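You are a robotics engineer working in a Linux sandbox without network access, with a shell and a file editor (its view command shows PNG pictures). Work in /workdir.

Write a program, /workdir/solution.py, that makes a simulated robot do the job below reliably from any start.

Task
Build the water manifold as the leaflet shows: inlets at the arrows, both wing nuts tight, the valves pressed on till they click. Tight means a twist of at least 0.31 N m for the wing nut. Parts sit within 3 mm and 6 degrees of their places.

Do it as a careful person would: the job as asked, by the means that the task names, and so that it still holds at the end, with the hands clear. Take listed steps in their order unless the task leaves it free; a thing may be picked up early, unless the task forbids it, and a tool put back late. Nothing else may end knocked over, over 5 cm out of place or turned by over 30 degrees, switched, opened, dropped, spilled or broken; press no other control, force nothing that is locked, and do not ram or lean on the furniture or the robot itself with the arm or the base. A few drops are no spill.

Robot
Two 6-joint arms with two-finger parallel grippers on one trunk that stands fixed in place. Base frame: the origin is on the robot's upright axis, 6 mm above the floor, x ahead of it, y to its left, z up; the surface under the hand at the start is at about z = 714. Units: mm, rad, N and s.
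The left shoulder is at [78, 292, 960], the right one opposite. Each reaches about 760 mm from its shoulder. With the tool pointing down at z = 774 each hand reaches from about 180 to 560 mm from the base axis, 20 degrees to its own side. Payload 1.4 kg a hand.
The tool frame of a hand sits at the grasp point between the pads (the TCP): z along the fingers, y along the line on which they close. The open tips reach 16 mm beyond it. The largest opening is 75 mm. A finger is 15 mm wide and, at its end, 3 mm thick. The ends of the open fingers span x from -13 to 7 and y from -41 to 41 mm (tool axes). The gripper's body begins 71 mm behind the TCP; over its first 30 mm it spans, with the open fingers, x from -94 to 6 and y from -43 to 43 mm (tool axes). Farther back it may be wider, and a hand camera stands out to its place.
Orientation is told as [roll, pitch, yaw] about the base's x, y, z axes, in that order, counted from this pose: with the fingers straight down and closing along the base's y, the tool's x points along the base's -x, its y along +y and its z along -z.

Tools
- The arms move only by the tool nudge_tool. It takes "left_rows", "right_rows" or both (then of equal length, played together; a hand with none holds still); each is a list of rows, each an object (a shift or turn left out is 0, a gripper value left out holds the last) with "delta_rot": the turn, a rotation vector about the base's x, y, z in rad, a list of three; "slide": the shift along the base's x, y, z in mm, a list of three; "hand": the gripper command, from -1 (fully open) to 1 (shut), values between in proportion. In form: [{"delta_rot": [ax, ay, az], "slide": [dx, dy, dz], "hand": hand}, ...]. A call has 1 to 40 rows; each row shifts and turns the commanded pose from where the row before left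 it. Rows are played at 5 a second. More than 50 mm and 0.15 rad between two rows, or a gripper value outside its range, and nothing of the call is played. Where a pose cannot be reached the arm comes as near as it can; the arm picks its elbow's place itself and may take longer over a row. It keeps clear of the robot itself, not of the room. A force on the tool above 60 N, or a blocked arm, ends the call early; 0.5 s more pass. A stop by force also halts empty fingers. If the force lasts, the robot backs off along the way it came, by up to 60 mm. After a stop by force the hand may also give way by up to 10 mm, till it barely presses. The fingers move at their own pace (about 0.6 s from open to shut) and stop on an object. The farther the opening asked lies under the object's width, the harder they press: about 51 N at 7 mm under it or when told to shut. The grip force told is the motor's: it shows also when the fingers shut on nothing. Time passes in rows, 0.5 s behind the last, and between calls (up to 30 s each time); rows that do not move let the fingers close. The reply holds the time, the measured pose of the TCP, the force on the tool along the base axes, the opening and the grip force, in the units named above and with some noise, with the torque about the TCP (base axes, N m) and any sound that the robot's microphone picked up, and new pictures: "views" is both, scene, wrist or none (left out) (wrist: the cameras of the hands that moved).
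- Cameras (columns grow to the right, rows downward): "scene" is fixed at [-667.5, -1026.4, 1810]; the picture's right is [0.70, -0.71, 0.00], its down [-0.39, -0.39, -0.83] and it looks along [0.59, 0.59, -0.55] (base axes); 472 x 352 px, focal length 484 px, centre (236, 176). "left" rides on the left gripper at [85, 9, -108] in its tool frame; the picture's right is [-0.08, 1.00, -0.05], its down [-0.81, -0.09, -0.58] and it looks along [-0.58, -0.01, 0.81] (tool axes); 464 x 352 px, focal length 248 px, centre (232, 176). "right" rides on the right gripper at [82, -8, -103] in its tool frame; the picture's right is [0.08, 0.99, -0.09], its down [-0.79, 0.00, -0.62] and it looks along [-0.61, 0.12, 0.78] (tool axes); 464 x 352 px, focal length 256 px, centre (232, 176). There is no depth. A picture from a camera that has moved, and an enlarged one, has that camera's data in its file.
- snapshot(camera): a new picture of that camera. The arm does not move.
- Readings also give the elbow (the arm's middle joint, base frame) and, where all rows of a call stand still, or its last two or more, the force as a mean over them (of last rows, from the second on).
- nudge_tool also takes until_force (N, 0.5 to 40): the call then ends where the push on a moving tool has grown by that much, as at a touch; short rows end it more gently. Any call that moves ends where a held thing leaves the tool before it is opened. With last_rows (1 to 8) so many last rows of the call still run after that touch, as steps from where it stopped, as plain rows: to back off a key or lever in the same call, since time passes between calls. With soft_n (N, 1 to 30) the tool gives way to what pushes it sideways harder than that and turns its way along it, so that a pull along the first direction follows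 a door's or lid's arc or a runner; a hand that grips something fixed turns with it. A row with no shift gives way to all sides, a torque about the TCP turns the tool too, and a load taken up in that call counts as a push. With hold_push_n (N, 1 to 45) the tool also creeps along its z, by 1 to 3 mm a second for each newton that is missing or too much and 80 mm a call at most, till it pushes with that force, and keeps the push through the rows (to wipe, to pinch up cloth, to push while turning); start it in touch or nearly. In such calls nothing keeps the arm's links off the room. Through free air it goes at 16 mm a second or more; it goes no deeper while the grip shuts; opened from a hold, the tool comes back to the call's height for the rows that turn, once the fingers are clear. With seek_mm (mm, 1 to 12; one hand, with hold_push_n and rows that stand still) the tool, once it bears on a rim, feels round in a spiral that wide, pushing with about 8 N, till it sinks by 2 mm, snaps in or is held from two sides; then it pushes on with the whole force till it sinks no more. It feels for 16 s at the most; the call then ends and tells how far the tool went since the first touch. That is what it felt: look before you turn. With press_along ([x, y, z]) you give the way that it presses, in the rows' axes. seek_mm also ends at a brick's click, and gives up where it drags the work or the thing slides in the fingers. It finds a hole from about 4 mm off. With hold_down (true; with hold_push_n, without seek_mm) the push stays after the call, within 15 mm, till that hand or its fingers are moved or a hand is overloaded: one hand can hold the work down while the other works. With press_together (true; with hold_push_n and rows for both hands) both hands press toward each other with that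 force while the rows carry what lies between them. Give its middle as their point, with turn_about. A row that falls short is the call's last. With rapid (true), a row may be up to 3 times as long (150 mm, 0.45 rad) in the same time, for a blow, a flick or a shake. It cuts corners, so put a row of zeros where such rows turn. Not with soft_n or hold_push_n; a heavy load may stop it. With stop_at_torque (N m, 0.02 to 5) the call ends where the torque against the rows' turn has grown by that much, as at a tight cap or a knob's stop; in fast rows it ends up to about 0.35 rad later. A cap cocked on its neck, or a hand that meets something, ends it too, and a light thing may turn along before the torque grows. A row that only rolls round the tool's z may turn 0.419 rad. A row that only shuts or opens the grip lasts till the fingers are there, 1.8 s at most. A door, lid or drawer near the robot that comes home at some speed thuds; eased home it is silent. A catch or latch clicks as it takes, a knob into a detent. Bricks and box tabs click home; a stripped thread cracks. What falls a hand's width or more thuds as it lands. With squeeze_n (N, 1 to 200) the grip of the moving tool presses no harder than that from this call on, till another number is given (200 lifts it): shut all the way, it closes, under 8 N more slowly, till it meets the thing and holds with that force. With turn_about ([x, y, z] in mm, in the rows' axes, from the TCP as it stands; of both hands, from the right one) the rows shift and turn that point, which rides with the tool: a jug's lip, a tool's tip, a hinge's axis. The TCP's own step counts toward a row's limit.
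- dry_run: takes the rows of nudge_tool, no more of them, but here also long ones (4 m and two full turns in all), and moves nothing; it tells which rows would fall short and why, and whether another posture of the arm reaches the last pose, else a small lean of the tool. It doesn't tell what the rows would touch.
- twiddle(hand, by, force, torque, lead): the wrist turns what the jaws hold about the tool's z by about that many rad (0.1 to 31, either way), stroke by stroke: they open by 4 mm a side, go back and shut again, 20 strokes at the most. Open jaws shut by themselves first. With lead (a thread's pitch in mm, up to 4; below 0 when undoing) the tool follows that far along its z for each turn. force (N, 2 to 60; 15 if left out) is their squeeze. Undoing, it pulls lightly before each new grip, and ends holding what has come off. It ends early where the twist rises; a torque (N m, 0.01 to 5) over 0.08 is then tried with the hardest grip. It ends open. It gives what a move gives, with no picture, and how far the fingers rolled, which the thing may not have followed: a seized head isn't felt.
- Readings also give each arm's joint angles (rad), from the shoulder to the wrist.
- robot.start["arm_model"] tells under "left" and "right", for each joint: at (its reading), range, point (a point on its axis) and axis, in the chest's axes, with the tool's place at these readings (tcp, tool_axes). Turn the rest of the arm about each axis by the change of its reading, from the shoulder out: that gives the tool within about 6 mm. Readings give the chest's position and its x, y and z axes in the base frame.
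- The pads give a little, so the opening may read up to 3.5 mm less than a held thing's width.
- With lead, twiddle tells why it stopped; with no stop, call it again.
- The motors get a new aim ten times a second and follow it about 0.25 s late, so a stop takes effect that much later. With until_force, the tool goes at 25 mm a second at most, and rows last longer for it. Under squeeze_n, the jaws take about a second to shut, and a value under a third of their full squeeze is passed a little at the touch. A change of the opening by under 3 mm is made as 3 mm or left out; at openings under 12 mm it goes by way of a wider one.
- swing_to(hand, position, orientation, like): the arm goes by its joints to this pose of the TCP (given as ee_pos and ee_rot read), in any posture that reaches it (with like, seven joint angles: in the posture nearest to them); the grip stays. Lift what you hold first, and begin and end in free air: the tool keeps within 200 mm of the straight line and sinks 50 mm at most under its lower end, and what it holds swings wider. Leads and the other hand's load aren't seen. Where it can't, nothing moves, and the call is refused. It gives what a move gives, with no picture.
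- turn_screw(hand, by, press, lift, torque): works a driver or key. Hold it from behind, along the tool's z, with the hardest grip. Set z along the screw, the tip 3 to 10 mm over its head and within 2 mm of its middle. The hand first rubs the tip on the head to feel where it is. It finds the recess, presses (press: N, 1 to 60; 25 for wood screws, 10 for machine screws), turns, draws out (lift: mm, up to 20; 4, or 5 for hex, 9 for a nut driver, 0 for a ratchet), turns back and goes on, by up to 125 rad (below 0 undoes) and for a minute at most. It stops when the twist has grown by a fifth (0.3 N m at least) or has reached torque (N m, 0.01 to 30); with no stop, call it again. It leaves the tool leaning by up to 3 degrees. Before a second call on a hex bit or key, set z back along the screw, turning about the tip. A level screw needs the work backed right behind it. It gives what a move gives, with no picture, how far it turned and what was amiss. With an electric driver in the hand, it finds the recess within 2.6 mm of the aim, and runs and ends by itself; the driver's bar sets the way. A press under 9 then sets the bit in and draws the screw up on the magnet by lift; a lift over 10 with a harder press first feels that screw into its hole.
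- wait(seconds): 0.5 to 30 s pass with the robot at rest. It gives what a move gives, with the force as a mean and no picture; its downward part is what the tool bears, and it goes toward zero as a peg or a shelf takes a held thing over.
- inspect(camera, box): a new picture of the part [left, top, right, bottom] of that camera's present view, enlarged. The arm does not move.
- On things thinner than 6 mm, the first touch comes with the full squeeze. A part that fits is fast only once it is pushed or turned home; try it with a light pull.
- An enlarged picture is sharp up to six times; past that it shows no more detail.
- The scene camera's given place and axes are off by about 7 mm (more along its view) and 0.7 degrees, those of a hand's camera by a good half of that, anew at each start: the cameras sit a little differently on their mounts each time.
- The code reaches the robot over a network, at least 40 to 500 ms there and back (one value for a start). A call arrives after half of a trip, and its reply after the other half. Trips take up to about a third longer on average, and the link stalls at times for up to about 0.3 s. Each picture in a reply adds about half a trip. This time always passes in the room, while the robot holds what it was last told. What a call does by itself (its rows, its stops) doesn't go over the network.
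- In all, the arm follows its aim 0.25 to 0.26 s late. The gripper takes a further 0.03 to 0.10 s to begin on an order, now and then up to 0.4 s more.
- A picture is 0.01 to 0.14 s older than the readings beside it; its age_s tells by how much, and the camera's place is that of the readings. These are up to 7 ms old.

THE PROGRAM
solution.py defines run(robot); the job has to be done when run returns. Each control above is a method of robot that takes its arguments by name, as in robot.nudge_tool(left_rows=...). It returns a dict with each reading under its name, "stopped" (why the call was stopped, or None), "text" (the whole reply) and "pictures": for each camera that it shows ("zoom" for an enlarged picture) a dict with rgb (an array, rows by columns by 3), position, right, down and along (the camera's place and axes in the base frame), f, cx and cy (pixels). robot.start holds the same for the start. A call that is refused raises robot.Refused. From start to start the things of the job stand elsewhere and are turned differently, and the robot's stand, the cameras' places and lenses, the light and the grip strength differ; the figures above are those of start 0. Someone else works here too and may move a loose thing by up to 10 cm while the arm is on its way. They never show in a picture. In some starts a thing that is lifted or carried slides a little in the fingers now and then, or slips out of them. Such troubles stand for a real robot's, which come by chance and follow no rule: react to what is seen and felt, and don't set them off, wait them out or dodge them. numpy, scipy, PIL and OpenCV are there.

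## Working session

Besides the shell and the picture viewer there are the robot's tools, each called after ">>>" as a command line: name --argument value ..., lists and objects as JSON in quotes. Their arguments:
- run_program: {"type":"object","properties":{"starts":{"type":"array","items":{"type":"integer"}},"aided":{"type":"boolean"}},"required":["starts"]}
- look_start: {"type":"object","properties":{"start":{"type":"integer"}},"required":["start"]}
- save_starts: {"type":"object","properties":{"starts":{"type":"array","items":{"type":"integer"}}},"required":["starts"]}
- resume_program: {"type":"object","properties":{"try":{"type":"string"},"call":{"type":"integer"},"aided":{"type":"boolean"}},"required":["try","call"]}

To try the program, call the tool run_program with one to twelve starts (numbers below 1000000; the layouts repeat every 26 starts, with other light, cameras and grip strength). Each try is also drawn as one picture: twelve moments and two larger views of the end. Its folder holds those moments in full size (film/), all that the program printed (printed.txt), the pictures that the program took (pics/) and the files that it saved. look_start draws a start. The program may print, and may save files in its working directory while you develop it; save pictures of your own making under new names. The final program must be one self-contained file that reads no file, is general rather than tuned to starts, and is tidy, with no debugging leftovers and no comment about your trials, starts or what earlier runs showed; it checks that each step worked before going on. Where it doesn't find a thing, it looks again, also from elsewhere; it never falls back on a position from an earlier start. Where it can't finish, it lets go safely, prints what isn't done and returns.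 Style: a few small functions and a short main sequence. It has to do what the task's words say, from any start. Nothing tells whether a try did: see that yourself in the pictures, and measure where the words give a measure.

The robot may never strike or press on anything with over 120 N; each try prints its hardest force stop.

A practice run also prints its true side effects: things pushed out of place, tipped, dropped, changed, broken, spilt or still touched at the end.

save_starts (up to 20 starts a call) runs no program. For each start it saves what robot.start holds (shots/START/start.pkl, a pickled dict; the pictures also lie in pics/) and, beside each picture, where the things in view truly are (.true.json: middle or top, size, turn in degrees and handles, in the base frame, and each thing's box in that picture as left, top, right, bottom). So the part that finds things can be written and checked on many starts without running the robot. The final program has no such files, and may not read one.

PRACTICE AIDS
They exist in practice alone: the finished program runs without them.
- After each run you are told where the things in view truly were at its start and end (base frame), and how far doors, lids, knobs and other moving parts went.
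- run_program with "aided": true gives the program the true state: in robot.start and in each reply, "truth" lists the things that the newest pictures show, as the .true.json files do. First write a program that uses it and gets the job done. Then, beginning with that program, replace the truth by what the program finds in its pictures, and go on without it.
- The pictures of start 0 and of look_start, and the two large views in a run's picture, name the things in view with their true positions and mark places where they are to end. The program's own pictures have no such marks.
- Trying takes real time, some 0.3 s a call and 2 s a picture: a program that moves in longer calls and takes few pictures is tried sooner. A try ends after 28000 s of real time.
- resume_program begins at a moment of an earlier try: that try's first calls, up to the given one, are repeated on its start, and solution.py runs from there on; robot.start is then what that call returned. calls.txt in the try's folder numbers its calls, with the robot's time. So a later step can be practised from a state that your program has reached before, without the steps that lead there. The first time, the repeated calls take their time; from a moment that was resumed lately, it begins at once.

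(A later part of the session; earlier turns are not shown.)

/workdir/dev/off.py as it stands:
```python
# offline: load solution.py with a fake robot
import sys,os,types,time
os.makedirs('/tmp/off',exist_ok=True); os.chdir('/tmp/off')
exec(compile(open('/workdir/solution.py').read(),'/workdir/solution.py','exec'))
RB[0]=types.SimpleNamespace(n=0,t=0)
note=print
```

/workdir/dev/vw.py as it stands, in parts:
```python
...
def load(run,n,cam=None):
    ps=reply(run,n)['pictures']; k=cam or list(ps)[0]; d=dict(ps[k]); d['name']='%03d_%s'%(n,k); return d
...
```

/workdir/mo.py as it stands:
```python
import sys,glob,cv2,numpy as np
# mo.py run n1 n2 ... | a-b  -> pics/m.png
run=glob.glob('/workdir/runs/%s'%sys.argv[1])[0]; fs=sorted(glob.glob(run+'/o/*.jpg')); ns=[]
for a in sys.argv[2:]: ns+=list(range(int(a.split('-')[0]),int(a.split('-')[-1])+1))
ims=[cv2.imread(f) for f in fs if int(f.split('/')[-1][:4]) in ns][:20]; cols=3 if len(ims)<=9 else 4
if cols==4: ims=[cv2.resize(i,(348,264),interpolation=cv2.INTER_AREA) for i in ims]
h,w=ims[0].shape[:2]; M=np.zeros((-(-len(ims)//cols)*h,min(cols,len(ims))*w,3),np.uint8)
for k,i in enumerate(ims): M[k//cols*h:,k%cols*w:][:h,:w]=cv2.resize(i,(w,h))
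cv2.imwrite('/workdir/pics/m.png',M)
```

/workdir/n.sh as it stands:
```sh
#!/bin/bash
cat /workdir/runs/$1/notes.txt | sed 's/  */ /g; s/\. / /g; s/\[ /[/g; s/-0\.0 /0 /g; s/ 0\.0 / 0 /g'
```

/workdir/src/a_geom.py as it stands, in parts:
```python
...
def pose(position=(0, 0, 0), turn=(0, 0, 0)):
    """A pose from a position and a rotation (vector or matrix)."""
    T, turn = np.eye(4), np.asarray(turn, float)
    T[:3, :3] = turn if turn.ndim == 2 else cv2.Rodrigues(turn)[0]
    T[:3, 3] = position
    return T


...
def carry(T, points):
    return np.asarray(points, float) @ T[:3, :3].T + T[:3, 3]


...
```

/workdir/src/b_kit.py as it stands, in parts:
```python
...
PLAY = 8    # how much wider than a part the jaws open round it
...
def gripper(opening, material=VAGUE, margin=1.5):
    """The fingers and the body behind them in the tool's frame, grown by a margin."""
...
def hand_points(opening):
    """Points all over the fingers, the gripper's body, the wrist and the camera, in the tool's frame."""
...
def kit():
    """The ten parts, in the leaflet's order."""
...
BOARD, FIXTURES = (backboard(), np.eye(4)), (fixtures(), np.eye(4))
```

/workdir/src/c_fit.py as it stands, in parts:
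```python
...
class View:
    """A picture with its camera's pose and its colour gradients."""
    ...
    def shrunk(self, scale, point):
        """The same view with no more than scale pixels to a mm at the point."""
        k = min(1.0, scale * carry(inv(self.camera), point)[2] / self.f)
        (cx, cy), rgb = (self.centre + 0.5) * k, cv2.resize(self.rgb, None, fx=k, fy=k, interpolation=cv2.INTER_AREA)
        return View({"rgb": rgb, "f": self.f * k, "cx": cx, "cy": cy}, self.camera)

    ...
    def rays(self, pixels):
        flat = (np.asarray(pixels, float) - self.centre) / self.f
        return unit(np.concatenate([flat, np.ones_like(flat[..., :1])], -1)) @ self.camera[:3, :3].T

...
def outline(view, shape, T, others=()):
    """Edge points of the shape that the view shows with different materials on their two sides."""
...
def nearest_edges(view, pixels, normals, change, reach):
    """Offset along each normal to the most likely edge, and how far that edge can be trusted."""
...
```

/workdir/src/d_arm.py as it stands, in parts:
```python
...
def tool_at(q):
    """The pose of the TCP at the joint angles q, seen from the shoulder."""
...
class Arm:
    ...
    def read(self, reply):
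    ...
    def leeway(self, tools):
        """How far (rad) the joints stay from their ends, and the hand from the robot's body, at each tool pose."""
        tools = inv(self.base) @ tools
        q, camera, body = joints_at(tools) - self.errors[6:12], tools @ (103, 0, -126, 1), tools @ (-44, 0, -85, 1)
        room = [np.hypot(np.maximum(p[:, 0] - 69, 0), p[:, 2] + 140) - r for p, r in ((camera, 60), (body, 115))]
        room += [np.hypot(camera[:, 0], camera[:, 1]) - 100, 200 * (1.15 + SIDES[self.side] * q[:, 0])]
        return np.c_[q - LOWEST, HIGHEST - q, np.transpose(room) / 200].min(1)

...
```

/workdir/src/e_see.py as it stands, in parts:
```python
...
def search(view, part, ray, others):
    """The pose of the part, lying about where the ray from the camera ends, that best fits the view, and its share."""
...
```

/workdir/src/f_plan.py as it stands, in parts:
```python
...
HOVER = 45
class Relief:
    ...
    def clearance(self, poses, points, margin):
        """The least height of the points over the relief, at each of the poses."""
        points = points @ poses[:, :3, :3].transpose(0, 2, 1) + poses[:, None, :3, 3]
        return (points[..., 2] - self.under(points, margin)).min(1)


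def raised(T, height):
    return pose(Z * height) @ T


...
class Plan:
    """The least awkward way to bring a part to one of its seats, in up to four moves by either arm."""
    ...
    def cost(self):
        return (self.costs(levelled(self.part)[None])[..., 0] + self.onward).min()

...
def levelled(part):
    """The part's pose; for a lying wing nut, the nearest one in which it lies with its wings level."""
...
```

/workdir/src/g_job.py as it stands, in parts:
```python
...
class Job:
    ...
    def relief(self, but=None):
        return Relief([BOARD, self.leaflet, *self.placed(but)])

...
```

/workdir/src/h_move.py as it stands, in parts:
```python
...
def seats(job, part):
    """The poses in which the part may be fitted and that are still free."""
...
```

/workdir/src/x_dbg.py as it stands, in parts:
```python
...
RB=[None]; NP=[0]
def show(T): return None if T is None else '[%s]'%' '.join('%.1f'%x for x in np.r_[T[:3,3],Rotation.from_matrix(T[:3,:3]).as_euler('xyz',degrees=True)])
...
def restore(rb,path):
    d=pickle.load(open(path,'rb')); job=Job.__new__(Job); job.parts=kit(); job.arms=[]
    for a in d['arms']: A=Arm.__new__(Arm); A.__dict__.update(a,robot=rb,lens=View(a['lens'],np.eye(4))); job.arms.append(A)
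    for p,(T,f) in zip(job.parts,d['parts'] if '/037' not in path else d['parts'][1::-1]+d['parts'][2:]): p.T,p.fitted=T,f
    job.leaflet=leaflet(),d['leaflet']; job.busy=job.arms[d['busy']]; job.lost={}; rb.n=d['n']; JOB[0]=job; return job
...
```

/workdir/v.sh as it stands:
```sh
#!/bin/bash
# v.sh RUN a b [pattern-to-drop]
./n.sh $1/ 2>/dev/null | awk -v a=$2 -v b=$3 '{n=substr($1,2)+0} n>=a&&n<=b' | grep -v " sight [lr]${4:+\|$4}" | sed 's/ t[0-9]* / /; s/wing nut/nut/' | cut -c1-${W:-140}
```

View /workdir/pics/m.png

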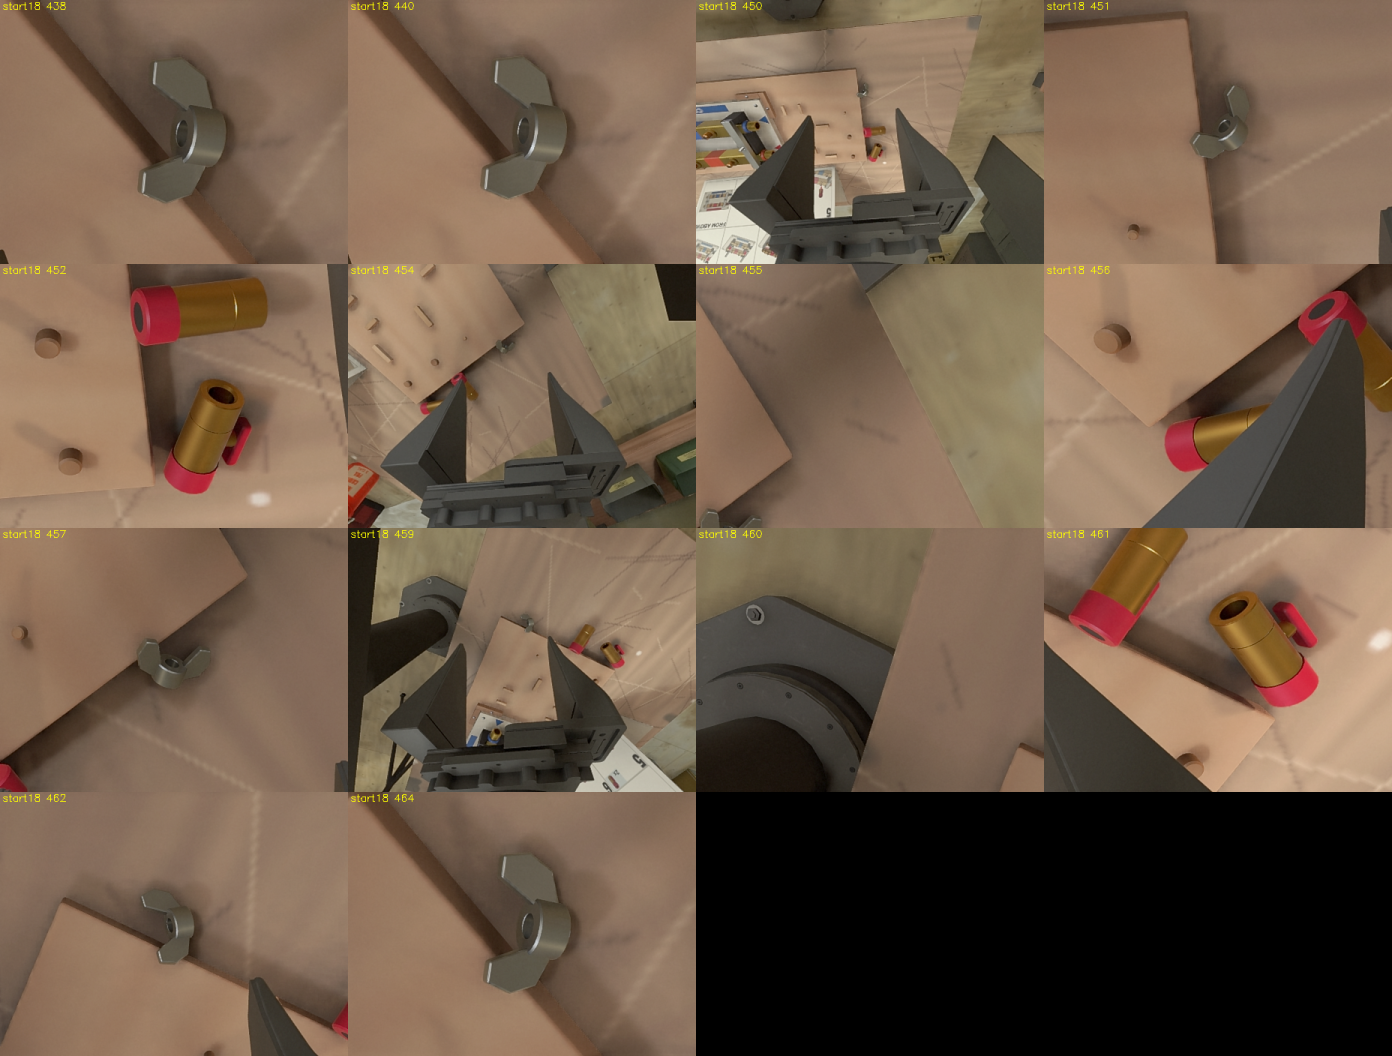

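```bash
cd /workdir && ./v.sh 039_start14 940 1226 "stroke\|search\|refit\|bear\|dest" | head -70 | cut -c1-110; echo; ./v.sh 039_start17 600 700 "stroke\|search.* 0\.[0-5]. vis" | head -14
```

```text
#956 FITTED nut
#956 plan red valve [36.3 374.7 -4.3 87.0 -26.0 -103.0] 5.55
#956 plan red valve [136.3 325.9 14.7 88.7 -0.6 -154.4] 6.04
#963 take red valve ('left', '[3.6 6.3 58.2 -179.6 -49.8 -120.1]', 23.8, 23.1, '[-17.3 388.4 53.7 175.8 39.0 1
#964 sight failed
#971 lower [0.2 -1.8 1.3 -0.7 0.1 -0.1] [-2.5 2.8 6.5]
#977 plan red valve [-162.4 70.6 -14.9 0.1 0.6 20.3] 0.29
#977 plan red valve [136.3 325.9 14.7 88.7 -0.6 -154.4] 6.05
#985 take red valve ('right', '[-0.8 0.8 55.0 180.0 0.1 134.6]', 23.8, 22.8, '[-164.9 70.9 86.7 -179.5 -0.1 15
#1004 wiggle [41.7 -45.0 59.8 0 0.1 -179.8]
#1006 wiggle [41.8 -45.0 59.7 -0.1 0.3 180.0]
#1007 lower [0.8 0.8 1.7 0.2 -0.4 -0.0] [-5.6 -1.2 4.3]
#1007 insert True [0.8 0.8 1.7 0.2 -0.4 -0.0]
#1009 press True [41.0 -45.7 58.2 0.1 0.1 180.0]
#1015 FITTED red valve
#1015 plan red valve [136.3 325.9 14.7 88.7 -0.6 -154.4] 6.05
#1026 take red valve ('left', '[3.2 5.6 59.0 179.8 -49.9 -120.1]', 23.8, 22.9, '[117.2 379.3 64.7 158.8 38.4 1
#1034 lower [-0.9 -0.5 2.7 -0.5 0.6 0.2] [-0.2 1.1 3.7]
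#1040 plan red valve [-163.6 330.6 -14.9 -0.1 0.6 20.2] 0.33
#1047 take red valve ('left', '[-1.8 -1.8 55.0 179.9 -0.4 -134.4]', 23.8, 22.9, '[-162.7 328.3 89.4 -180.0 0 -
#1048 sight failed
#1062 descend failed [1.9 -0.9 4.4 -0.3 -0.5 -0.0]
#1066 wiggle [40.7 47.3 59.0 -0.4 -0.2 -180.0]
#1067 lower [-0.3 1.4 0.6 0.2 0 0.0] [-2.7 2.7 4 ]
#1067 insert True [-0.3 1.4 0.6 0.2 0 0.0]
#1070 press True [41.3 45.5 58.6 0 -0.2 180.0]
#1076 FITTED red valve
#1076 plan blue valve [129.5 -301.3 11.0 88.8 -3.6 -89.2] 10.11
#1076 plan blue valve [25.1 -345.0 0.1 0.2 -0.3 -173.3] 0.13
#1084 take blue valve ('right', '[1.4 0.4 54.9 -180.0 -0.3 15.1]', 23.8, 23.2, '[23.2 -347.3 101.2 -179.6 -0.5
#1085 sight failed
#1095 lower [0.1 -0.2 1.2 0.1 -0.1 -0.1] [-0.5 -1.5 2.4]
#1095 insert True [0.1 -0.2 1.2 0.1 -0.1 -0.1]
#1097 press True [-41.4 -44.8 57.5 -0.2 0.2 179.8]
#1103 FITTED blue valve
#1103 plan blue valve [129.5 -301.3 11.0 88.8 -3.6 -89.2] 10.21
#1115 take blue valve None
#1119 plan blue valve [130.0 -296.9 10.9 88.6 -1.6 -88.1] 9.63
#1136 descend failed [1.0 -0.4 3.1 -0.1 -0.4 -0.0]
#1138 take blue valve ('right', '[4.5 16.6 6.6 166.9 -89.5 -91.8]', 21.6, 19.1, '[124.8 -304.7 79.3 166.6 -0.3
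#1139 sight failed
#1142 sight failed
#1146 lower [-2.5 -1.3 1.9 -0.3 0.5 -0.0] [-5.6 0.5 12.2]
#1151 sight failed
#1152 plan blue valve [-71.2 -261.3 10.7 87.2 -32.1 -4.7] 4.43
#1162 take blue valve None
#1166 plan blue valve [-72.6 -260.0 10.7 87.9 17.9 -8.6] 4.44
#1175 take blue valve ('right', '[-4.5 7.9 51.2 179.9 49.9 120.0]', 23.8, 23.2, '[-82.9 -310.6 67.5 163.3 -37.
#1176 sight failed
#1184 lower [-0.2 0.6 1.4 0.1 0 0.1] [-1 0.1 3.2]
#1190 plan blue valve [-105.7 -286.1 0.1 -0.1 0.2 130.6] 0.18
#1197 take blue valve ('right', '[0.6 0.6 55.3 179.7 0.1 45.1]', 23.8, 22.8, '[-107.1 -285.3 102.7 -179.9 0 17
#1212 descend failed [0.3 -0.2 3.7 0 0 -0.0]
#1216 lower [0.8 0.7 0.2 0.3 -0.3 -0.0] [1.1 0.2 1.9]
#1216 insert True [0.8 0.7 0.2 0.3 -0.3 -0.0]
#1219 press True [-41.2 46.4 58.5 -0.4 0.4 -180.0]
#1225 FITTED blue valve
#1226 END

#645 FITTED nut
#664 sight failed
#670 TEXT left hand out of reach: row 14 (row 14: joint 4 at its end (1 is at the shoulder); short by 15.0 mm and 0.035 rad) []
#672 TEXT left hand out of reach: row 6 (row 6: joint 4 at its end (1 is at the shoulder); short by 5.0 mm and 0.017 rad) []
#685 sight failed
#687 sight failed
#688 search nut [184.0 -318.1 -16.0 95.4 -0.5 -112.6] 0.61 vis 0.28
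#691 sight failed
#694 sight failed
#695 search nut [-142.6 -317.0 15.7 111.4 -17.1 81.7] 0.66 vis 0.07
#699 sight failed
#700 search nut [-109.6 391.6 -13.0 90.7 0.2 -7.0] 0.63 vis 1.00
```

```bash
cd /workdir && grep -B2 "DISLODGE" runs/039_start14/notes.txt | grep -v "^--" | cut -c1-110 | sed -n '1,6p;25,30p'; grep -h "heard\|stopped" runs/039_start14/notes.txt | cut -c1-250 | head -3;  grep -B2 "DISLODGE" runs/039_start17/notes.txt | grep -v "^--" | cut -c1-110 | sed -n '1,12p'; grep -B2 -A3 "DISLODGE" runs/039_start22/notes.txt | cut -c1-110; grep -h "out of reach" runs/039*/notes.txt | sed 's/.*(row [0-9]*: //; s/; short.*//' | sort | uniq -c
```

```text
#588 t1314 TEXT stops so far: 1, the hardest at 64 N []
#589 t1314 refit wing nut [-79.9 362.9 -11.7 89.6 -13.0 -152.6] d [1.7 -1.5 3.9 -2.4 -0.9 3.0] 0.76
#589 t1314 DISLODGE wing nut
#590 t1318 TEXT stops so far: 1, the hardest at 64 N []
#591 t1318 refit wing nut [-80.1 363.3 -10.9 89.8 -13.1 -152.8] d [-0.2 0.4 0.8 -0.3 0.1 -0.2] 0.76
#591 t1318 DISLODGE wing nut
#687 t1532 TEXT stops so far: 1, the hardest at 64 N []
#688 t1534 TEXT stops so far: 1, the hardest at 64 N []
#688 t1534 DISLODGE wing nut
#698 t1558 TEXT stops so far: 1, the hardest at 64 N []
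#699 t1560 TEXT stops so far: 1, the hardest at 64 N []
#699 t1560 DISLODGE wing nut
#329 t742 TEXT stops so far: 1, the hardest at 64 N | stopped in row 26 (right hand): the force on the tool passed its limit at 64 N (the readings are from after the stop) (hand on the robot's body) []
#1008 t2240 TEXT heard: snap | stops so far: 1, the hardest at 64 N []
#1069 t2370 TEXT heard: snap | stops so far: 1, the hardest at 64 N []
#179 t374 plan blue bar [-153.1 191.4 -13.8 0.1 0.8 89.9] inf
#181 t380 refit blue bar [-152.9 192.1 -14.8 -0.5 0.2 89.7] d [0.2 0.7 -1.0 0.7 -0.5 -0.2] 0.83
#193 t406 DISLODGE blue bar
#199 t408 plan blue bar [-152.9 179.7 -14.4 1.3 0.2 89.0] inf
#201 t420 refit blue bar [-154.0 180.2 -14.4 -0.2 0.2 89.4] d [-1.1 0.5 0.0 -0.0 -1.5 0.4] 0.86
#207 t435 DISLODGE blue bar
#711 t1419 plan wing nut [-106.0 391.0 -7.7 89.5 2.0 -7.3] inf
#713 t1426 refit wing nut [-107.6 390.1 -8.7 91.6 0.2 -7.5] d [-1.6 -0.9 -1.0 1.8 -2.1 -0.2] 0.71
#721 t1445 DISLODGE wing nut
#734 t1464 plan wing nut [-107.3 383.5 -3.5 119.0 2.8 -11.2] inf
#736 t1470 refit wing nut [-108.5 382.7 -5.8 119.2 2.2 -11.4] d [-1.3 -0.9 -2.2 0.1 -0.6 -0.2] 0.69
#748 t1496 DISLODGE wing nut
#606 t1152 plan wing nut [-5.6 -203.7 -3.8 -2.3 -4.4 93.6] inf
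#608 t1157 refit wing nut [-12.5 -206.1 -3.0 -0.0 -0.7 85.8] d [-7.0 -2.5 0.8 -3.6 2.3 -7.7] 0.85
#608 t1157 DISLODGE wing nut
#608 t1157 plan wing nut [-12.5 -206.1 0.0 -0.0 -0.7 85.8] 0.13
#611 t1166 refit wing nut [-13.3 -205.5 -1.0 0.3 -0.4 85.2] d [-0.8 0.6 -1.0 -0.3 0.4 -0.6] 0.80
#617 t1178 take wing nut ('right', '[-0.4 0.0 18.8 179.8 -0.1 179.8]', 14.8, 13.7, '[-16.5 -207.0 59.3 179.0 0
     23 joint 4 at its end (1 is at the shoulder)
      2 the arm would meet the robot's body
```

```bash
cd /workdir && ./v.sh 039_start22 1000 1070 "stroke\|dest" | cut -c1-130
```

```text
#1000 refit blue valve [87.7 -384.8 41.3 86.9 -25.9 105.3] d [0.3 0.1 0.1 -1.9 0.1 0.0] 0.95
#1002 sight failed
#1003 refit blue valve [-170.2 -406.4 43.7 86.9 -34.4 82.1] d [0 -0.2 0.1 0.1 0.2 0.1] 0.93
#1006 lower [-1.0 0.8 1.8 0 0.5 0.4] [-3.7 0.6 10.2]
#1010 sight failed
#1011 refit blue valve [-172.6 -393.7 -3.6 86.5 -28.1 85.9] d [1.5 11.4 -1.1 -7.0 -0.7 3.5] 0.79
#1011 plan blue valve [-172.6 -393.7 -4.3 86.5 -28.1 85.9] 5.40
#1014 refit blue valve [-174.0 -393.0 -4.8 90.3 -29.3 82.8] d [-1.4 0.7 -0.5 1.6 3.2 -1.2] 0.74
#1020 take blue valve ('right', '[4.7 8.2 56.6 179.6 60.3 59.4]', 23.8, 22.7, '[-121.4 -399.5 48.0 -179.2 -30.6 172.8]')
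#1021 sight failed
#1022 refit blue valve [-183.8 -400.7 41.7 90.4 -25.0 92.7] d [-6.0 -7.5 2.2 -4.5 -0.4 9.5] 0.79
#1025 refit blue valve [-106.3 -194.3 41.6 -0.2 -0.5 -179.8] d [0.0 0.1 0.1 0.8 -0.1 0.5] 0.76
#1027 lower [-0.4 1.1 1.0 0.3 0 0.1] [-1.2 -1.2 4.6]
#1033 refit blue valve [-107.9 -190.4 0.4 -0.6 0.6 178.9] d [-0.5 1.1 -0.7 0.3 -0.6 -1.2] 0.81
#1033 plan blue valve [-107.9 -190.4 0.2 -0.6 0.6 178.9] 0.20
#1036 refit blue valve [-109.6 -191.9 0.7 0.1 -0.1 178.3] d [-1.7 -1.5 0.5 -0.7 0.7 -0.6] 0.61
#1042 take blue valve ('right', '[2.3 0 55.8 -179.9 -0.2 -0.0]', 23.8, 22.8, '[-112.3 -192.2 101.2 -179.8 -0.3 178.4]')
#1044 refit blue valve None d None 0.57
#1047 refit blue valve [-41.1 45.6 109.0 -1.1 0.8 -177.2] d [0.8 0.8 0.1 0.6 -0.4 2.9] 0.64
#1050 refit blue valve [-43.1 44.0 85.2 -0.2 0.2 -179.1] d [0.1 0.3 0 0.3 -0.2 0.6] 0.62
#1058 wiggle [-44.1 46.0 61.7 0.4 -0.6 -179.9]
#1059 lower [-2.3 0.8 1.2 0.1 0.1 0.1] [1.9 3.9 0.3]
#1059 insert True [-2.3 0.8 1.2 0.1 0.1 0.1]
#1062 TEXT heard: snap []
#1062 bear -24 [0.5 0 -6.6 -0.5 0.1 0.0] [-0.1 -2.1 23.8] 22.9
#1063 press True [-43.0 46.0 57.2 0.1 0.1 -180.0]
#1069 refit blue valve [-42.4 46.1 58.2 0.2 0.1 177.5] d [0.6 0.1 1.0 -0.1 0 -2.6] 0.77
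#1069 FITTED blue valve
#1070 END
```

```bash
cd /workdir && python3 mo.py 039_start22 1003-1069
```

```text
(no output)
```

View /workdir/pics/m.png

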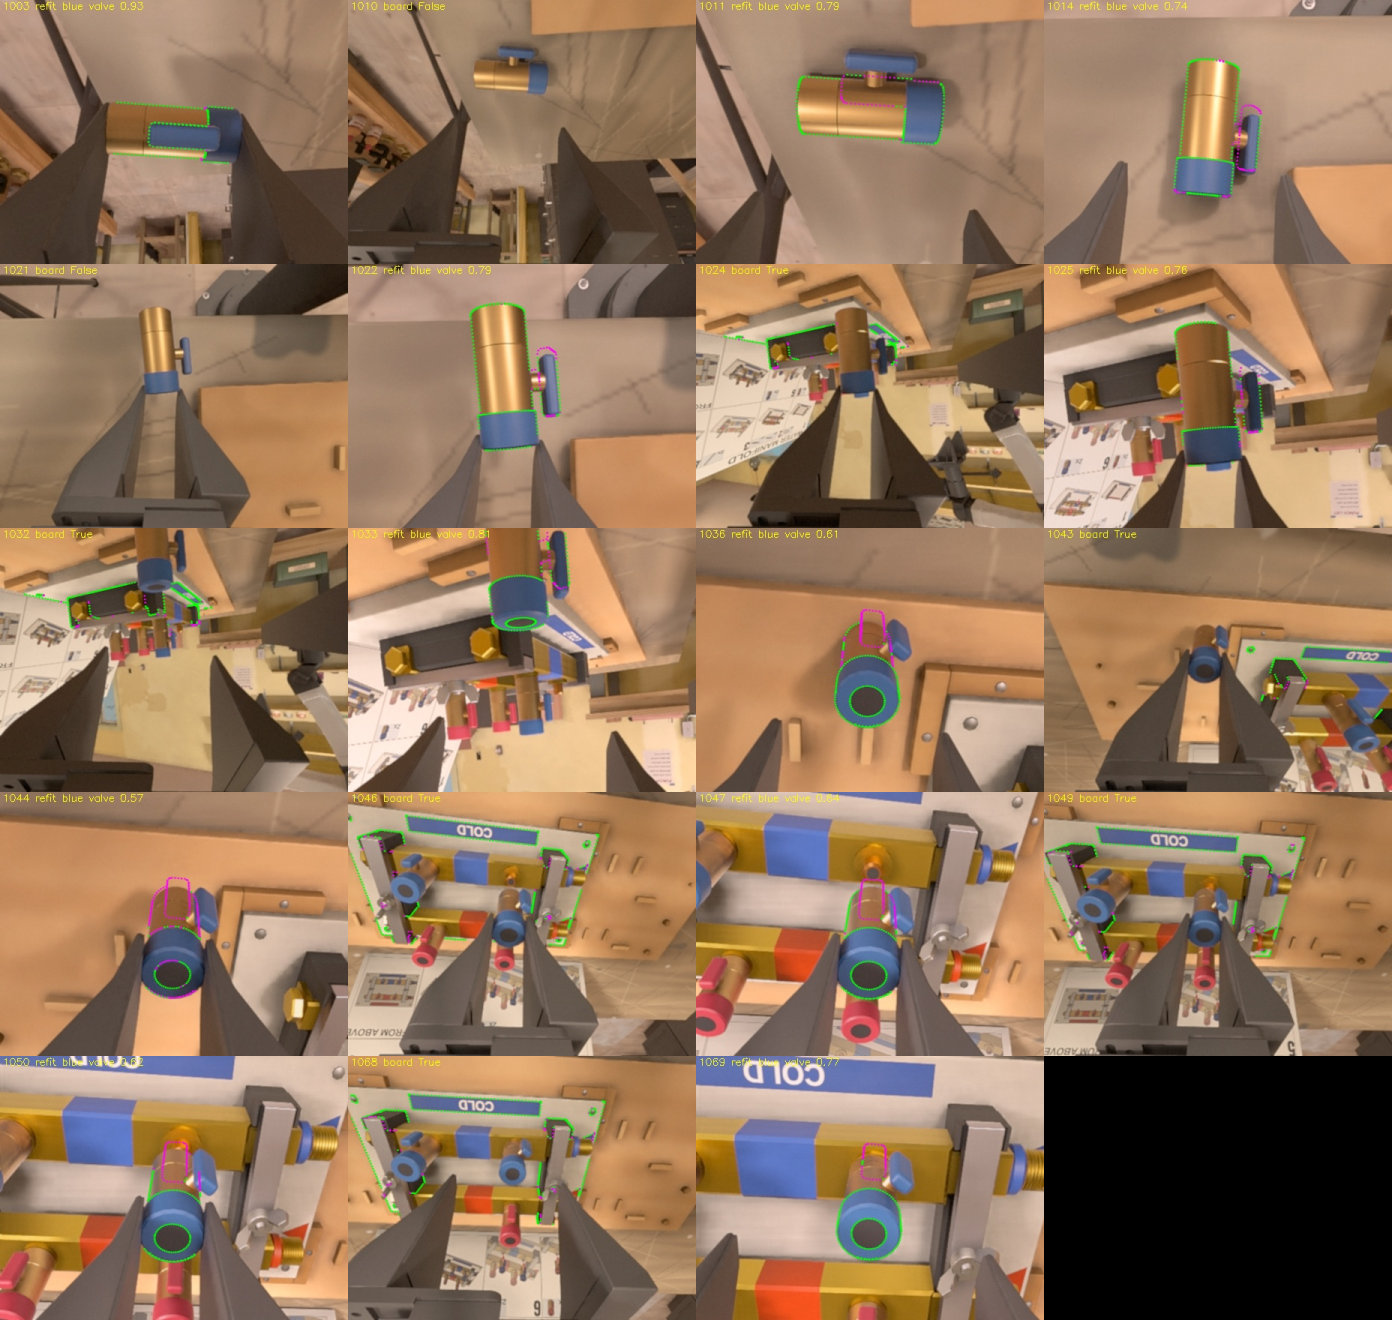

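```bash
cd /workdir && grep -h "out of reach" runs/039_start{17,14,20}/notes.txt | sed 's/(1 is at the shoulder)//; s/TEXT.*hand out of reach//' | cut -c1-100 | head -30; python3 - <<'EOF'
import pickle,numpy as np
np.set_printoptions(precision=2,suppress=True,linewidth=160)
for s,ns in ((17,range(13,20)),(17,range(66,72)),(17,range(167,173)),(14,range(327,331)),(14,(1175,1178)),(20,range(209,213))):
    R=pickle.load(open('/workdir/runs/039_start%d/d/rec.pkl'%s,'rb'))
    for r in R:
        if r['n'] in ns: print(s,r['n'],r['side'][0],r['cmd'],r['q'],r['ok'],r['tool'][:3,3].round())
EOF
```

```text
#17 t45 : row 18 (row 18: joint 4 at its end ; short by 6.0 mm and 0.017 rad) []
#68 t154 : row 14 (row 14: joint 4 at its end ; short by 7.0 mm and 0.017 rad) []
#70 t157 : row 6 (row 6: joint 4 at its end ; short by 4.0 mm and 0.0 rad) []
#169 t347 : row 15 (row 15: joint 4 at its end ; short by 7.0 mm and 0.017 rad) []
#171 t350 : row 6 (row 6: joint 4 at its end ; short by 4.0 mm and 0.0 rad) []
#218 t461 : row 25 (row 25: joint 4 at its end ; short by 8.0 mm and 0.035 rad) []
#220 t464 : row 7 (row 7: joint 4 at its end ; short by 6.0 mm and 0.07 rad) []
#344 t713 : row 21 (row 21: joint 4 at its end ; short by 14.0 mm and 0.017 rad) []
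#346 t716 : row 7 (row 7: joint 4 at its end ; short by 9.0 mm and 0.087 rad) []
#670 t1348 : row 14 (row 14: joint 4 at its end ; short by 15.0 mm and 0.035 rad) []
#672 t1351 : row 6 (row 6: joint 4 at its end ; short by 5.0 mm and 0.017 rad) []
#759 t1519 : row 16 (row 16: joint 4 at its end ; short by 10.0 mm and 0.052 rad) []
#761 t1521 : row 2 (row 2: joint 4 at its end ; short by 6.0 mm and 0.017 rad) []
#849 t1708 : row 17 (row 17: joint 4 at its end ; short by 8.0 mm and 0.052 rad) []
#851 t1711 : row 4 (row 4: joint 4 at its end ; short by 10.0 mm and 0.035 rad) []
#875 t1757 : row 15 (row 15: joint 4 at its end ; short by 10.0 mm and 0.017 rad) []
#877 t1760 : row 7 (row 7: joint 4 at its end ; short by 6.0 mm and 0.07 rad) []
#923 t1864 : row 20 (row 20: joint 4 at its end ; short by 8.0 mm and 0.052 rad) []
#925 t1867 : row 6 (row 6: joint 4 at its end ; short by 4.0 mm and 0.017 rad) []
#949 t1914 : row 15 (row 15: joint 4 at its end ; short by 9.0 mm and 0.017 rad) []
#1013 t2060 : row 21 (row 21: joint 4 at its end ; short by 4.0 mm and 0.017 rad) []
#1040 t2113 : row 15 (row 15: joint 4 at its end ; short by 8.0 mm and 0.017 rad) []
#1042 t2115 : row 2 (row 2: joint 4 at its end ; short by 5.0 mm and 0.0 rad) []
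#1178 t2599 : row 19 (row 19: the arm would meet the robot's body; short by 0.0 mm and 0.052 rad) | 
#212 t460 : row 23 (row 23: the arm would meet the robot's body; short by 2.0 mm and 0.105 rad) []
17 13 l [-0.85  0.57  1.66  0.42  0.49 -0.6 ] [-0.84  0.6   1.65  0.44  0.48 -0.59] True [-146.   24.  118.]
17 15 l [-0.79  0.63  1.27  0.84  0.39 -0.58] [-0.8   0.61  1.3   0.82  0.4  -0.59] True [-124.   12.  188.]
17 18 l [ 0.48 -0.45  1.88  1.52  0.01  0.02] [ 0.48 -0.45  1.88  1.52  0.01  0.02] False [-388.  404.  314.]
17 19 r [ 0.77  0.28  1.42  1.25 -0.05  0.24] [ 0.76  0.27  1.43  1.27 -0.04  0.24] True [302. -67. 997.]
17 66 l [-0.58  0.45  1.36  1.41  0.03 -0.48] [-0.58  0.47  1.35  1.4   0.02 -0.46] True [-229.  127.  214.]
17 69 l [ 0.43 -0.41  1.85  1.52  0.01 -0.02] [ 0.43 -0.41  1.85  1.52  0.01 -0.01] False [-387.  391.  312.]
17 71 l [ 0.45 -0.69  1.87  1.52  0.02 -0.01] [ 0.45 -0.69  1.87  1.52  0.02 -0.01] False [-415.  379.  344.]
17 168 r [-0.51 -0.48  1.91  1.48 -0.   -0.  ] [-0.5  -0.48  1.9   1.46  0.01 -0.01] True [-322. -350.  310.]
17 170 l [ 0.49 -0.44  1.88  1.52  0.01 -0.04] [ 0.49 -0.44  1.87  1.52  0.01 -0.03] False [-394.  397.  311.]
17 172 l [ 0.5  -0.71  1.89  1.52  0.01 -0.  ] [ 0.5  -0.71  1.89  1.52  0.01 -0.  ] False [-420.  384.  341.]
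14 330 r [-0.54  0.06  2.48  0.59  0.85 -0.99] [-0.54  0.06  2.49  0.59  0.86 -0.99] False [-111. -295.  119.]
14 1175 r [-0.66  0.52  2.32  0.51  0.67  0.94] [-0.67  0.54  2.32  0.49  0.68  0.93] True [ -83. -311.   68.]
20 209 l [-0.85  0.53  2.25  0.63  0.61  1.26] [-0.86  0.55  2.25  0.61  0.62  1.24] True [-111.  313.   62.]
```

```bash
cd /workdir && ./v.sh 039_start14 318 335 | cut -c1-150; grep "^#329\|^#1178" runs/039_start14/calls.log | cut -c1-300; grep "^ *329" runs/039_start14/calls.txt | cut -c1-300; cat dev/dbg.py | head -40; cd dev; cat > t11.py <<'EOF'
exec(open('off.py').read()); say=lambda *a:0
np.set_printoptions(precision=2,suppress=True,linewidth=160)
job=restore(RB[0],'/workdir/runs/039_start14/d/cp_0.pkl'); arm=job.arms[1]
q=np.array([-0.54,0.06,2.49,0.59,0.86,-0.99]); T=tool_at(q)
print(T[:3,3],T@(103,0,-126,1),T@(-44,0,-85,1),arm.leeway((arm.base@T)[None]),arm.errors[6:12])
EOF
python3 t11.py
```

```text
#318 refit nut [-96.1 -266.5 3.6 88.2 -7.3 45.0] d [-0.9 -3.2 -3.8 0.5 -2.2 -2.6] 0.69
#326 take nut ('right', '[1.7 13.4 13.6 180.0 67.5 82.6]', 36.0, 34.6, '[-85.4 -276.4 58.3 179.9 -19.7 134.9]')
#327 sight failed
#328 refit nut [-93.9 -267.1 43.1 86.5 -7.3 45.2] d [0.5 0 -1.0 -0.6 -0.4 -0.1] 0.74
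#328 dest [-92.2 -335.2 2.2 22.0 0 150.0] 800 3.8
#329 TEXT stops so far: 1, the hardest at 64 N | stopped in row 26 (right hand): the force on the tool passed its limit at 64 N (the reading
#330 TEXT stops so far: 1, the hardest at 64 N []
#331 TEXT stops so far: 1, the hardest at 64 N []
#333 refit nut [-95.1 -332.7 44.5 26.2 -0.4 150.5] d [-0.5 -0.8 -0.1 -4.2 1.8 0.6] 0.69
#333 dest [-70.2 -313.2 3.1 28.9 -8.3 147.9] 1211 4.4
#334 TEXT stops so far: 1, the hardest at 64 N []
#329 nudge_tool {'right_rows': 28}
#1178 nudge_tool {'right_rows': 37}
329 741.8 s nudge_tool
import pickle,os,time
import numpy as np
np.set_printoptions(precision=2,suppress=True,linewidth=200)
class Log:
    """robot wrapper: logs calls (without pictures)"""
    def __init__(s,robot):
        s.r=robot; s.start=robot.start; s.Refused=robot.Refused; s.n=0; s.f=open('calls.log','a'); s.t=0
    def __getattr__(s,name):
        def f(**kw):
            out=getattr(s.r,name)(**kw); s.n+=1; s.t=out.get('t',s.t)
            k={a:(len(b) if a.endswith('rows') else b) for a,b in kw.items()}
            s.f.write('#%d %s %s\n%s\n'%(s.n,name,k,out['text'] if name not in('snapshot','inspect') else '')); s.f.flush()
            return out
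        return f
def note(*a):
    with open('notes.txt','a') as f: print(*a,file=f)
def keep(name,obj):
    os.makedirs('d',exist_ok=True); pickle.dump(obj,open('d/%s.pkl'%name,'wb'))
def vdict(arm,v): return dict(rgb=v.rgb,f=v.f,cx=v.centre[0]+.5,cy=v.centre[1]+.5,camera=v.camera,tool=arm.tool,opening=arm.opening,side=arm.side)
[ 222.58  -14.73 -117.01] [  96.11 -115.75 -100.15    1.  ] [222.4  -61.74 -33.64   1.  ] [-0.06] [ 0.    0.01 -0.02 -0.03  0.    0.03]
```

```bash
cd /workdir/dev && cat > t11.py <<'EOF'
exec(open('off.py').read()); say=lambda *a:0
import warnings; warnings.simplefilter('ignore')
def P(s): v=[float(x) for x in s.split()]; return pose(v[:3],Rotation.from_euler('xyz',v[3:],degrees=True).as_matrix())
for run,cp,s in (('039_start17',5,'-107.6 390.1 -7.7 91.6 0.2 -7.5'),('039_start17',5,'-107.3 383.5 -3.5 119.0 2.8 -11.2')):
    job=restore(RB[0],'/workdir/runs/%s/d/cp_%d.pkl'%(run,cp))
    p=[p for p in job.parts if not p.fitted][0]; p.T=P(s)
    arm=job.arms[int(p.T[1,3]<0)]; relief=job.relief(p); T=levelled(p)
    pl=Plan(job.arms,p,relief,seats(job,p),[],200)
    tools=T@p.grasps
    ori=(tools[:,2,2]<-0.3)&(np.abs(tools[:,2,1])<0.5)
    hv=arm.leeway(raised(tools,HOVER)); lw=arm.leeway(tools)
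    cl=np.array([relief.clearance(t[None],hand_points(w+PLAY),1)[0] for t,w in zip(tools,p.widths)])
    print(show(arm.base),pl.cost())
    for i in np.flatnonzero(ori&(cl>-1)): print(show(tools[i]),p.widths[i],'%.2f %.2f %.2f'%(hv[i],lw[i],cl[i]),pl.onward[:,i])
EOF
python3 t11.py
```

```text
[-531.1 307.8 228.3 -0.4 -0.2 5.4] inf
[-108.6 382.4 1.5 -180.0 -35.0 -97.5] 36.0 0.01 0.09 0.20 [inf inf]
[-108.7 381.6 1.9 -180.0 -30.0 -97.5] 36.0 0.11 0.20 0.20 [inf inf]
[-108.8 380.7 2.1 -180.0 -25.0 -97.5] 36.0 0.20 0.30 0.20 [inf inf]
[-108.9 379.9 2.2 -180.0 -20.0 -97.5] 36.0 0.28 0.38 0.20 [inf inf]
[-109.0 379.4 2.1 -180.0 -15.0 -97.5] 36.0 0.35 0.46 0.20 [inf inf]
[-109.1 379.0 1.9 -180.0 -10.0 -97.5] 36.0 0.41 0.53 0.20 [inf inf]
[-108.3 384.8 2.7 -180.0 -39.0 -97.5] 36.0 -0.10 -0.04 1.75 [inf inf]
[-109.1 378.6 1.6 -180.0 -5.0 -97.5] 36.0 0.47 0.59 0.20 [inf inf]
[-108.4 384.3 2.6 -180.0 -34.0 -97.5] 36.0 0.02 0.10 1.24 [inf inf]
[-109.2 378.2 1.2 -180.0 0.0 -97.5] 36.0 0.52 0.64 0.20 [inf inf]
[-108.4 383.7 2.5 -180.0 -29.0 -97.5] 36.0 0.12 0.21 0.75 [inf inf]
[-109.3 377.4 1.6 -180.0 5.0 -97.5] 36.0 0.57 0.69 0.20 [inf inf]
[-108.5 383.3 3.2 -180.0 -24.0 -97.5] 36.0 0.21 0.30 1.31 [inf inf]
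[-109.4 376.7 1.9 -180.0 10.0 -97.5] 36.0 0.61 0.73 0.20 [inf inf]
[-108.6 382.7 3.8 -180.0 -19.0 -97.5] 36.0 0.28 0.39 1.89 [inf inf]
[-109.5 375.9 2.1 -180.0 15.0 -97.5] 36.0 0.65 0.73 0.20 [inf inf]
[-108.6 382.1 4.4 -180.0 -14.0 -97.5] 36.0 0.35 0.46 2.50 [inf inf]
[-109.6 375.1 2.2 -180.0 20.0 -97.5] 36.0 0.68 0.70 0.20 [inf inf]
[-108.7 381.5 4.8 -180.0 -9.0 -97.5] 36.0 0.41 0.53 3.12 [inf inf]
[-109.7 374.2 2.1 -180.0 25.0 -97.5] 36.0 0.67 0.67 0.20 [inf inf]
[-108.8 380.6 5.2 -180.0 -4.0 -97.5] 36.0 0.47 0.59 3.83 [inf inf]
[-109.8 373.3 1.9 -180.0 30.0 -97.5] 36.0 0.64 0.64 0.20 [inf inf]
[-109.0 379.7 5.4 -180.0 1.0 -97.5] 36.0 0.52 0.64 4.35 [inf inf]
[-109.9 372.4 1.5 -180.0 35.0 -97.5] 36.0 0.60 0.60 0.20 [inf inf]
[-109.1 378.8 5.6 -180.0 6.0 -97.5] 36.0 0.56 0.69 4.10 [inf inf]
[-109.2 377.7 5.6 -180.0 11.0 -97.5] 36.0 0.61 0.73 3.87 [inf inf]
[-108.9 380.2 4.8 180.0 -6.0 82.5] 36.0 0.23 0.23 3.31 [inf inf]
[-108.8 381.1 4.7 180.0 -1.0 82.5] 36.0 0.20 0.20 3.58 [inf inf]
[-108.7 382.0 4.4 180.0 4.0 82.5] 36.0 0.16 0.16 3.09 [inf inf]
[-108.6 382.7 4.1 180.0 9.0 82.5] 36.0 0.12 0.12 2.44 [inf inf]
[-108.5 383.1 3.9 180.0 14.0 82.5] 36.0 0.08 0.08 1.97 [inf inf]
[-108.5 383.4 3.5 180.0 19.0 82.5] 36.0 0.04 0.04 1.54 [inf inf]
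[-108.5 383.6 3.0 180.0 24.0 82.5] 36.0 -0.01 -0.01 1.13 [inf inf]
[-108.4 383.7 2.5 180.0 29.0 82.5] 36.0 -0.06 -0.06 0.75 [inf inf]
[-108.3 384.6 2.5 180.0 34.0 82.5] 36.0 -0.11 -0.11 1.06 [inf inf]
[-109.0 379.7 1.9 180.0 10.0 82.5] 36.0 0.12 0.12 -0.49 [inf inf]
[-108.2 385.4 2.3 180.0 39.0 82.5] 36.0 -0.17 -0.17 1.39 [inf inf]
[-108.9 380.5 2.1 180.0 15.0 82.5] 36.0 0.08 0.08 0.20 [inf inf]
[-108.8 381.3 2.2 180.0 20.0 82.5] 36.0 0.04 0.04 0.20 [inf inf]
[-108.6 382.2 2.1 180.0 25.0 82.5] 36.0 -0.01 -0.01 0.20 [inf inf]
[-108.5 383.1 1.9 180.0 30.0 82.5] 36.0 -0.06 -0.06 0.20 [inf inf]
[-108.4 384.1 1.5 180.0 35.0 82.5] 36.0 -0.12 -0.12 0.20 [inf inf]
[-108.3 385.0 1.1 180.0 40.0 82.5] 36.0 -0.18 -0.18 0.20 [inf inf]
[-109.7 380.8 4.4 -180.0 0.0 172.5] 17.0 0.42 0.53 -0.60 [inf inf]
[-108.0 380.6 4.4 180.0 0.0 -7.5] 17.0 -0.81 -0.81 3.40 [inf inf]
[-111.7 381.1 4.1 -180.0 10.0 172.5] 17.0 0.72 0.84 2.34 [inf inf]
[-110.1 380.9 4.4 180.0 -10.0 -7.5] 17.0 -0.79 -0.78 2.63 [inf inf]
[-113.7 381.3 3.4 -180.0 20.0 172.5] 17.0 0.81 0.78 1.44 [inf inf]
[-112.1 381.1 4.0 180.0 -20.0 -7.5] 17.0 -0.77 -0.77 2.01 [inf inf]
[-115.5 381.6 2.4 -180.0 30.0 172.5] 17.0 0.72 0.72 0.72 [inf inf]
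[-114.1 381.4 3.2 180.0 -30.0 -7.5] 17.0 -0.77 -0.77 1.55 [inf inf]
[-117.1 381.8 1.1 -180.0 40.0 172.5] 17.0 0.67 0.71 0.20 [inf inf]
[-115.9 381.6 2.1 180.0 -40.0 -7.5] 17.0 -0.78 -0.78 1.27 [inf inf]
[-102.2 379.8 2.4 180.0 30.0 -7.5] 17.0 -0.91 -0.91 0.72 [inf inf]
[-104.0 380.0 3.4 180.0 20.0 -7.5] 17.0 -0.88 -0.87 1.44 [inf inf]
[-106.0 380.3 4.1 180.0 10.0 -7.5] 17.0 -0.84 -0.84 2.34 [inf inf]
[-531.1 307.8 228.3 -0.4 -0.2 5.4] inf
```

```bash
cd /workdir && python3 - <<'EOF'
import re,glob,numpy as np,collections
R=collections.defaultdict(list)
for d in sorted(glob.glob('runs/039*')):
    L=open(d+'/notes.txt').read().split('\n')
    ref=[(m[1],np.array(list(map(float,m[2].split())))) for l in L if (m:=re.search(r'refit (.*?) \[(.*?)\] d',l))]
    for l in L:
        m=re.search(r'#(\d+).*search (.*?) \[(.*?)\] (\S+) vis (\S+)',l)
        if m and float(m[5])>0.7:
            p=np.array(list(map(float,m[3].split())))
            true=any(n==m[2] and np.linalg.norm(p[:2]-q[:2])<14 for n,q in ref)
            R[m[2].split()[-1],true].append((float(m[4]),d[-2:],m[1]))
for k in sorted(R):
    v=sorted(R[k],reverse=not k[1]); print(k,len(v),v[:9] if not k[1] else [x[0] for x in v[:25]])
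S=collections.defaultdict(list)
for d in sorted(glob.glob('runs/039*')):
    for l in open(d+'/notes.txt'):
        m=re.search(r'refit (.*?) (\[|None).* (\S+)$',l)
        if m and '15' not in d: S[m[1].split()[-1]].append(float(m[3]))
for k in S: print(k,len(S[k]),np.percentile(S[k],[2,5,10,25,50]))
EOF
```

```text
('bar', False) 6 [(0.84, '15', '32'), (0.34, '20', '36'), (0.26, '21', '36'), (0.26, '21', '35'), (0.22, '17', '36'), (0.19, '18', '45')]
('bar', True) 25 [0.72, 0.74, 0.76, 0.77, 0.78, 0.78, 0.78, 0.79, 0.79, 0.8, 0.8, 0.8, 0.81, 0.81, 0.81, 0.81, 0.81, 0.82, 0.82, 0.83, 0.83, 0.84, 0.84, 0.85, 0.88]
('nut', False) 143 [(0.88, '15', '63'), (0.82, '21', '504'), (0.76, '19', '64'), (0.7, '15', '38'), (0.69, '15', '56'), (0.68, '19', '54'), (0.67, '19', '56'), (0.59, '24', '43'), (0.57, '18', '41')]
('nut', True) 98 [0.56, 0.56, 0.56, 0.57, 0.58, 0.58, 0.6, 0.61, 0.61, 0.61, 0.62, 0.62, 0.63, 0.63, 0.63, 0.63, 0.64, 0.64, 0.65, 0.65, 0.65, 0.66, 0.66, 0.66, 0.67]
('strap', False) 32 [(0.93, '15', '55'), (0.93, '15', '34'), (0.64, '24', '47'), (0.61, '20', '52'), (0.57, '22', '49'), (0.57, '13', '42'), (0.53, '14', '46'), (0.51, '20', '54'), (0.5, '22', '40')]
('strap', True) 22 [0.71, 0.86, 0.92, 0.92, 0.95, 0.95, 0.95, 0.95, 0.95, 0.96, 0.96, 0.96, 0.96, 0.96, 0.97, 0.97, 0.97, 0.97, 0.98, 0.99, 0.99, 1.0]
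('valve', False) 18 [(0.98, '17', '38'), (0.97, '17', '37'), (0.96, '19', '52'), (0.96, '19', '35'), (0.95, '18', '53'), (0.95, '18', '35'), (0.93, '15', '33'), (0.89, '18', '46'), (0.88, '15', '62')]
('valve', True) 38 [0.37, 0.76, 0.78, 0.83, 0.84, 0.84, 0.86, 0.87, 0.87, 0.88, 0.88, 0.88, 0.88, 0.88, 0.89, 0.89, 0.89, 0.89, 0.9, 0.91, 0.91, 0.91, 0.92, 0.92, 0.92]
bar 178 [0.3254 0.617  0.69   0.77   0.83  ]
strap 116 [0.6  0.61 0.65 0.77 0.88]
nut 254 [0.463 0.573 0.633 0.72  0.77 ]
valve 401 [0.72 0.77 0.83 0.9  0.94]
```

```bash
cd /workdir/dev && cat > t12.py <<'EOF'
exec(open('off.py').read()); say=lambda *a:0
import re,glob
K={p.name:p for p in kit()}
def load(d,n):
    v=pickle.load(open(d+'/d/v%04d.pkl'%n,'rb')); view=View(v,v['camera'])
    return v,view,[(gripper(v['opening']),v['tool']),BOARD,*[(K[a].shape,T) for a,T in v['placed']]]
def shares(view,part,T,others):
    view=view.shrunk(2,carry(T,part.middle))
    idx,px,nm,ch=outline(view,part.shape,T,others)
    off,tr=nearest_edges(view,px,nm,ch,2); s=np.sqrt(tr)*(abs(off)<1.2)
    eye=view.camera[:3,3]
    hit=[np.isfinite(part.shape.hit(T,eye,view.rays(px+k*nm))[0]) for k in(-1.2,1.2)]
    sil=hit[0]!=hit[1]
    return s.mean(),s[sil].mean(),sil.mean(),s[~sil].mean()
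if __name__=='__main__':
  R={0:[],1:[]}
  for d in sorted(glob.glob('/workdir/runs/039*')):
    if d[-2:] in('15','19'): continue
    L=open(d+'/notes.txt').read().split('\n')
    ref=[np.array(list(map(float,m[1].split()))) for l in L if (m:=re.search(r'refit wing nut \[(.*?)\] d',l))]
    for l in L:
        m=re.search(r'#(\d+).*search (wing nut) \[(.*?)\] (\S+) vis (\S+)',l)
        if m and float(m[5])>0.7 and float(m[4])>0.35:
            v,view,others=load(d,int(m[1])); true=any(np.linalg.norm(v['T'][:2,3]-q[:2])<14 for q in ref)
            R[int(true)].append((*np.round(shares(view,K['wing nut'],v['T'],others),2).tolist(),d[-2:],m[1]))
  print(sorted(R[0],key=lambda r:-r[1])[:10]); print(sorted(R[1],key=lambda r:r[1])[:16]); print(np.median([r[:4] for r in R[1]],0))
EOF
python3 t12.py
```

```text
[(0.83, 0.73, 0.56, 0.95, '21', '504'), (0.52, 0.62, 0.79, 0.16, '18', '532'), (0.56, 0.57, 0.62, 0.54, '24', '43'), (0.43, 0.5, 0.65, 0.3, '21', '47'), (0.43, 0.49, 0.54, 0.37, '17', '60'), (0.4, 0.49, 0.8, 0.01, '18', '582'), (0.33, 0.45, 0.74, 0.0, '18', '41'), (0.36, 0.44, 0.76, 0.14, '17', '917'), (0.42, 0.42, 0.74, 0.44, '17', '1035'), (0.28, 0.42, 0.65, 0.04, '22', '54')]
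[(0.46, 0.26, 0.64, 0.83, '13', '833'), (0.57, 0.46, 0.66, 0.77, '18', '55'), (0.56, 0.46, 0.77, 0.9, '22', '575'), (0.57, 0.47, 0.77, 0.9, '22', '576'), (0.61, 0.48, 0.65, 0.84, '13', '831'), (0.67, 0.5, 0.62, 0.95, '13', '836'), (0.51, 0.53, 0.96, 0.0, '17', '729'), (0.64, 0.53, 0.7, 0.9, '18', '451'), (0.62, 0.54, 0.7, 0.81, '14', '627'), (0.58, 0.54, 0.77, 0.75, '22', '580'), (0.63, 0.55, 0.72, 0.83, '17', '700'), (0.67, 0.57, 0.68, 0.88, '17', '725'), (0.59, 0.57, 0.69, 0.63, '18', '457'), (0.57, 0.57, 0.66, 0.57, '18', '500'), (0.66, 0.57, 0.72, 0.89, '18', '531'), (0.59, 0.57, 0.66, 0.64, '18', '536')]
[0.73 0.71 0.76 0.82]
```

```bash
cd /workdir && cat > mo2.py <<'EOF'
import sys,glob,cv2,numpy as np
# mo2.py run:n,n ... -> overlays
ims=[cv2.imread(sorted(glob.glob('/workdir/runs/%s/o/%04d_*.jpg'%(a.split(':')[0],int(n))))[-1]) for a in sys.argv[1:] for n in a.split(':')[1].split(',')]
cols=3 if len(ims)<=9 else 4
if cols==4: ims=[cv2.resize(i,(348,264),interpolation=cv2.INTER_AREA) for i in ims]
h,w=ims[0].shape[:2]; M=np.zeros((-(-len(ims)//cols)*h,min(cols,len(ims))*w,3),np.uint8)
for k,i in enumerate(ims): M[k//cols*h:,k%cols*w:][:h,:w]=cv2.resize(i,(w,h))
cv2.imwrite('/workdir/pics/m.png',M)
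EOF
python3 mo2.py 039_start13:833 039_start18:55,532 039_start22:575 039_start17:700 039_start24:43
```

```text
(no output)
```

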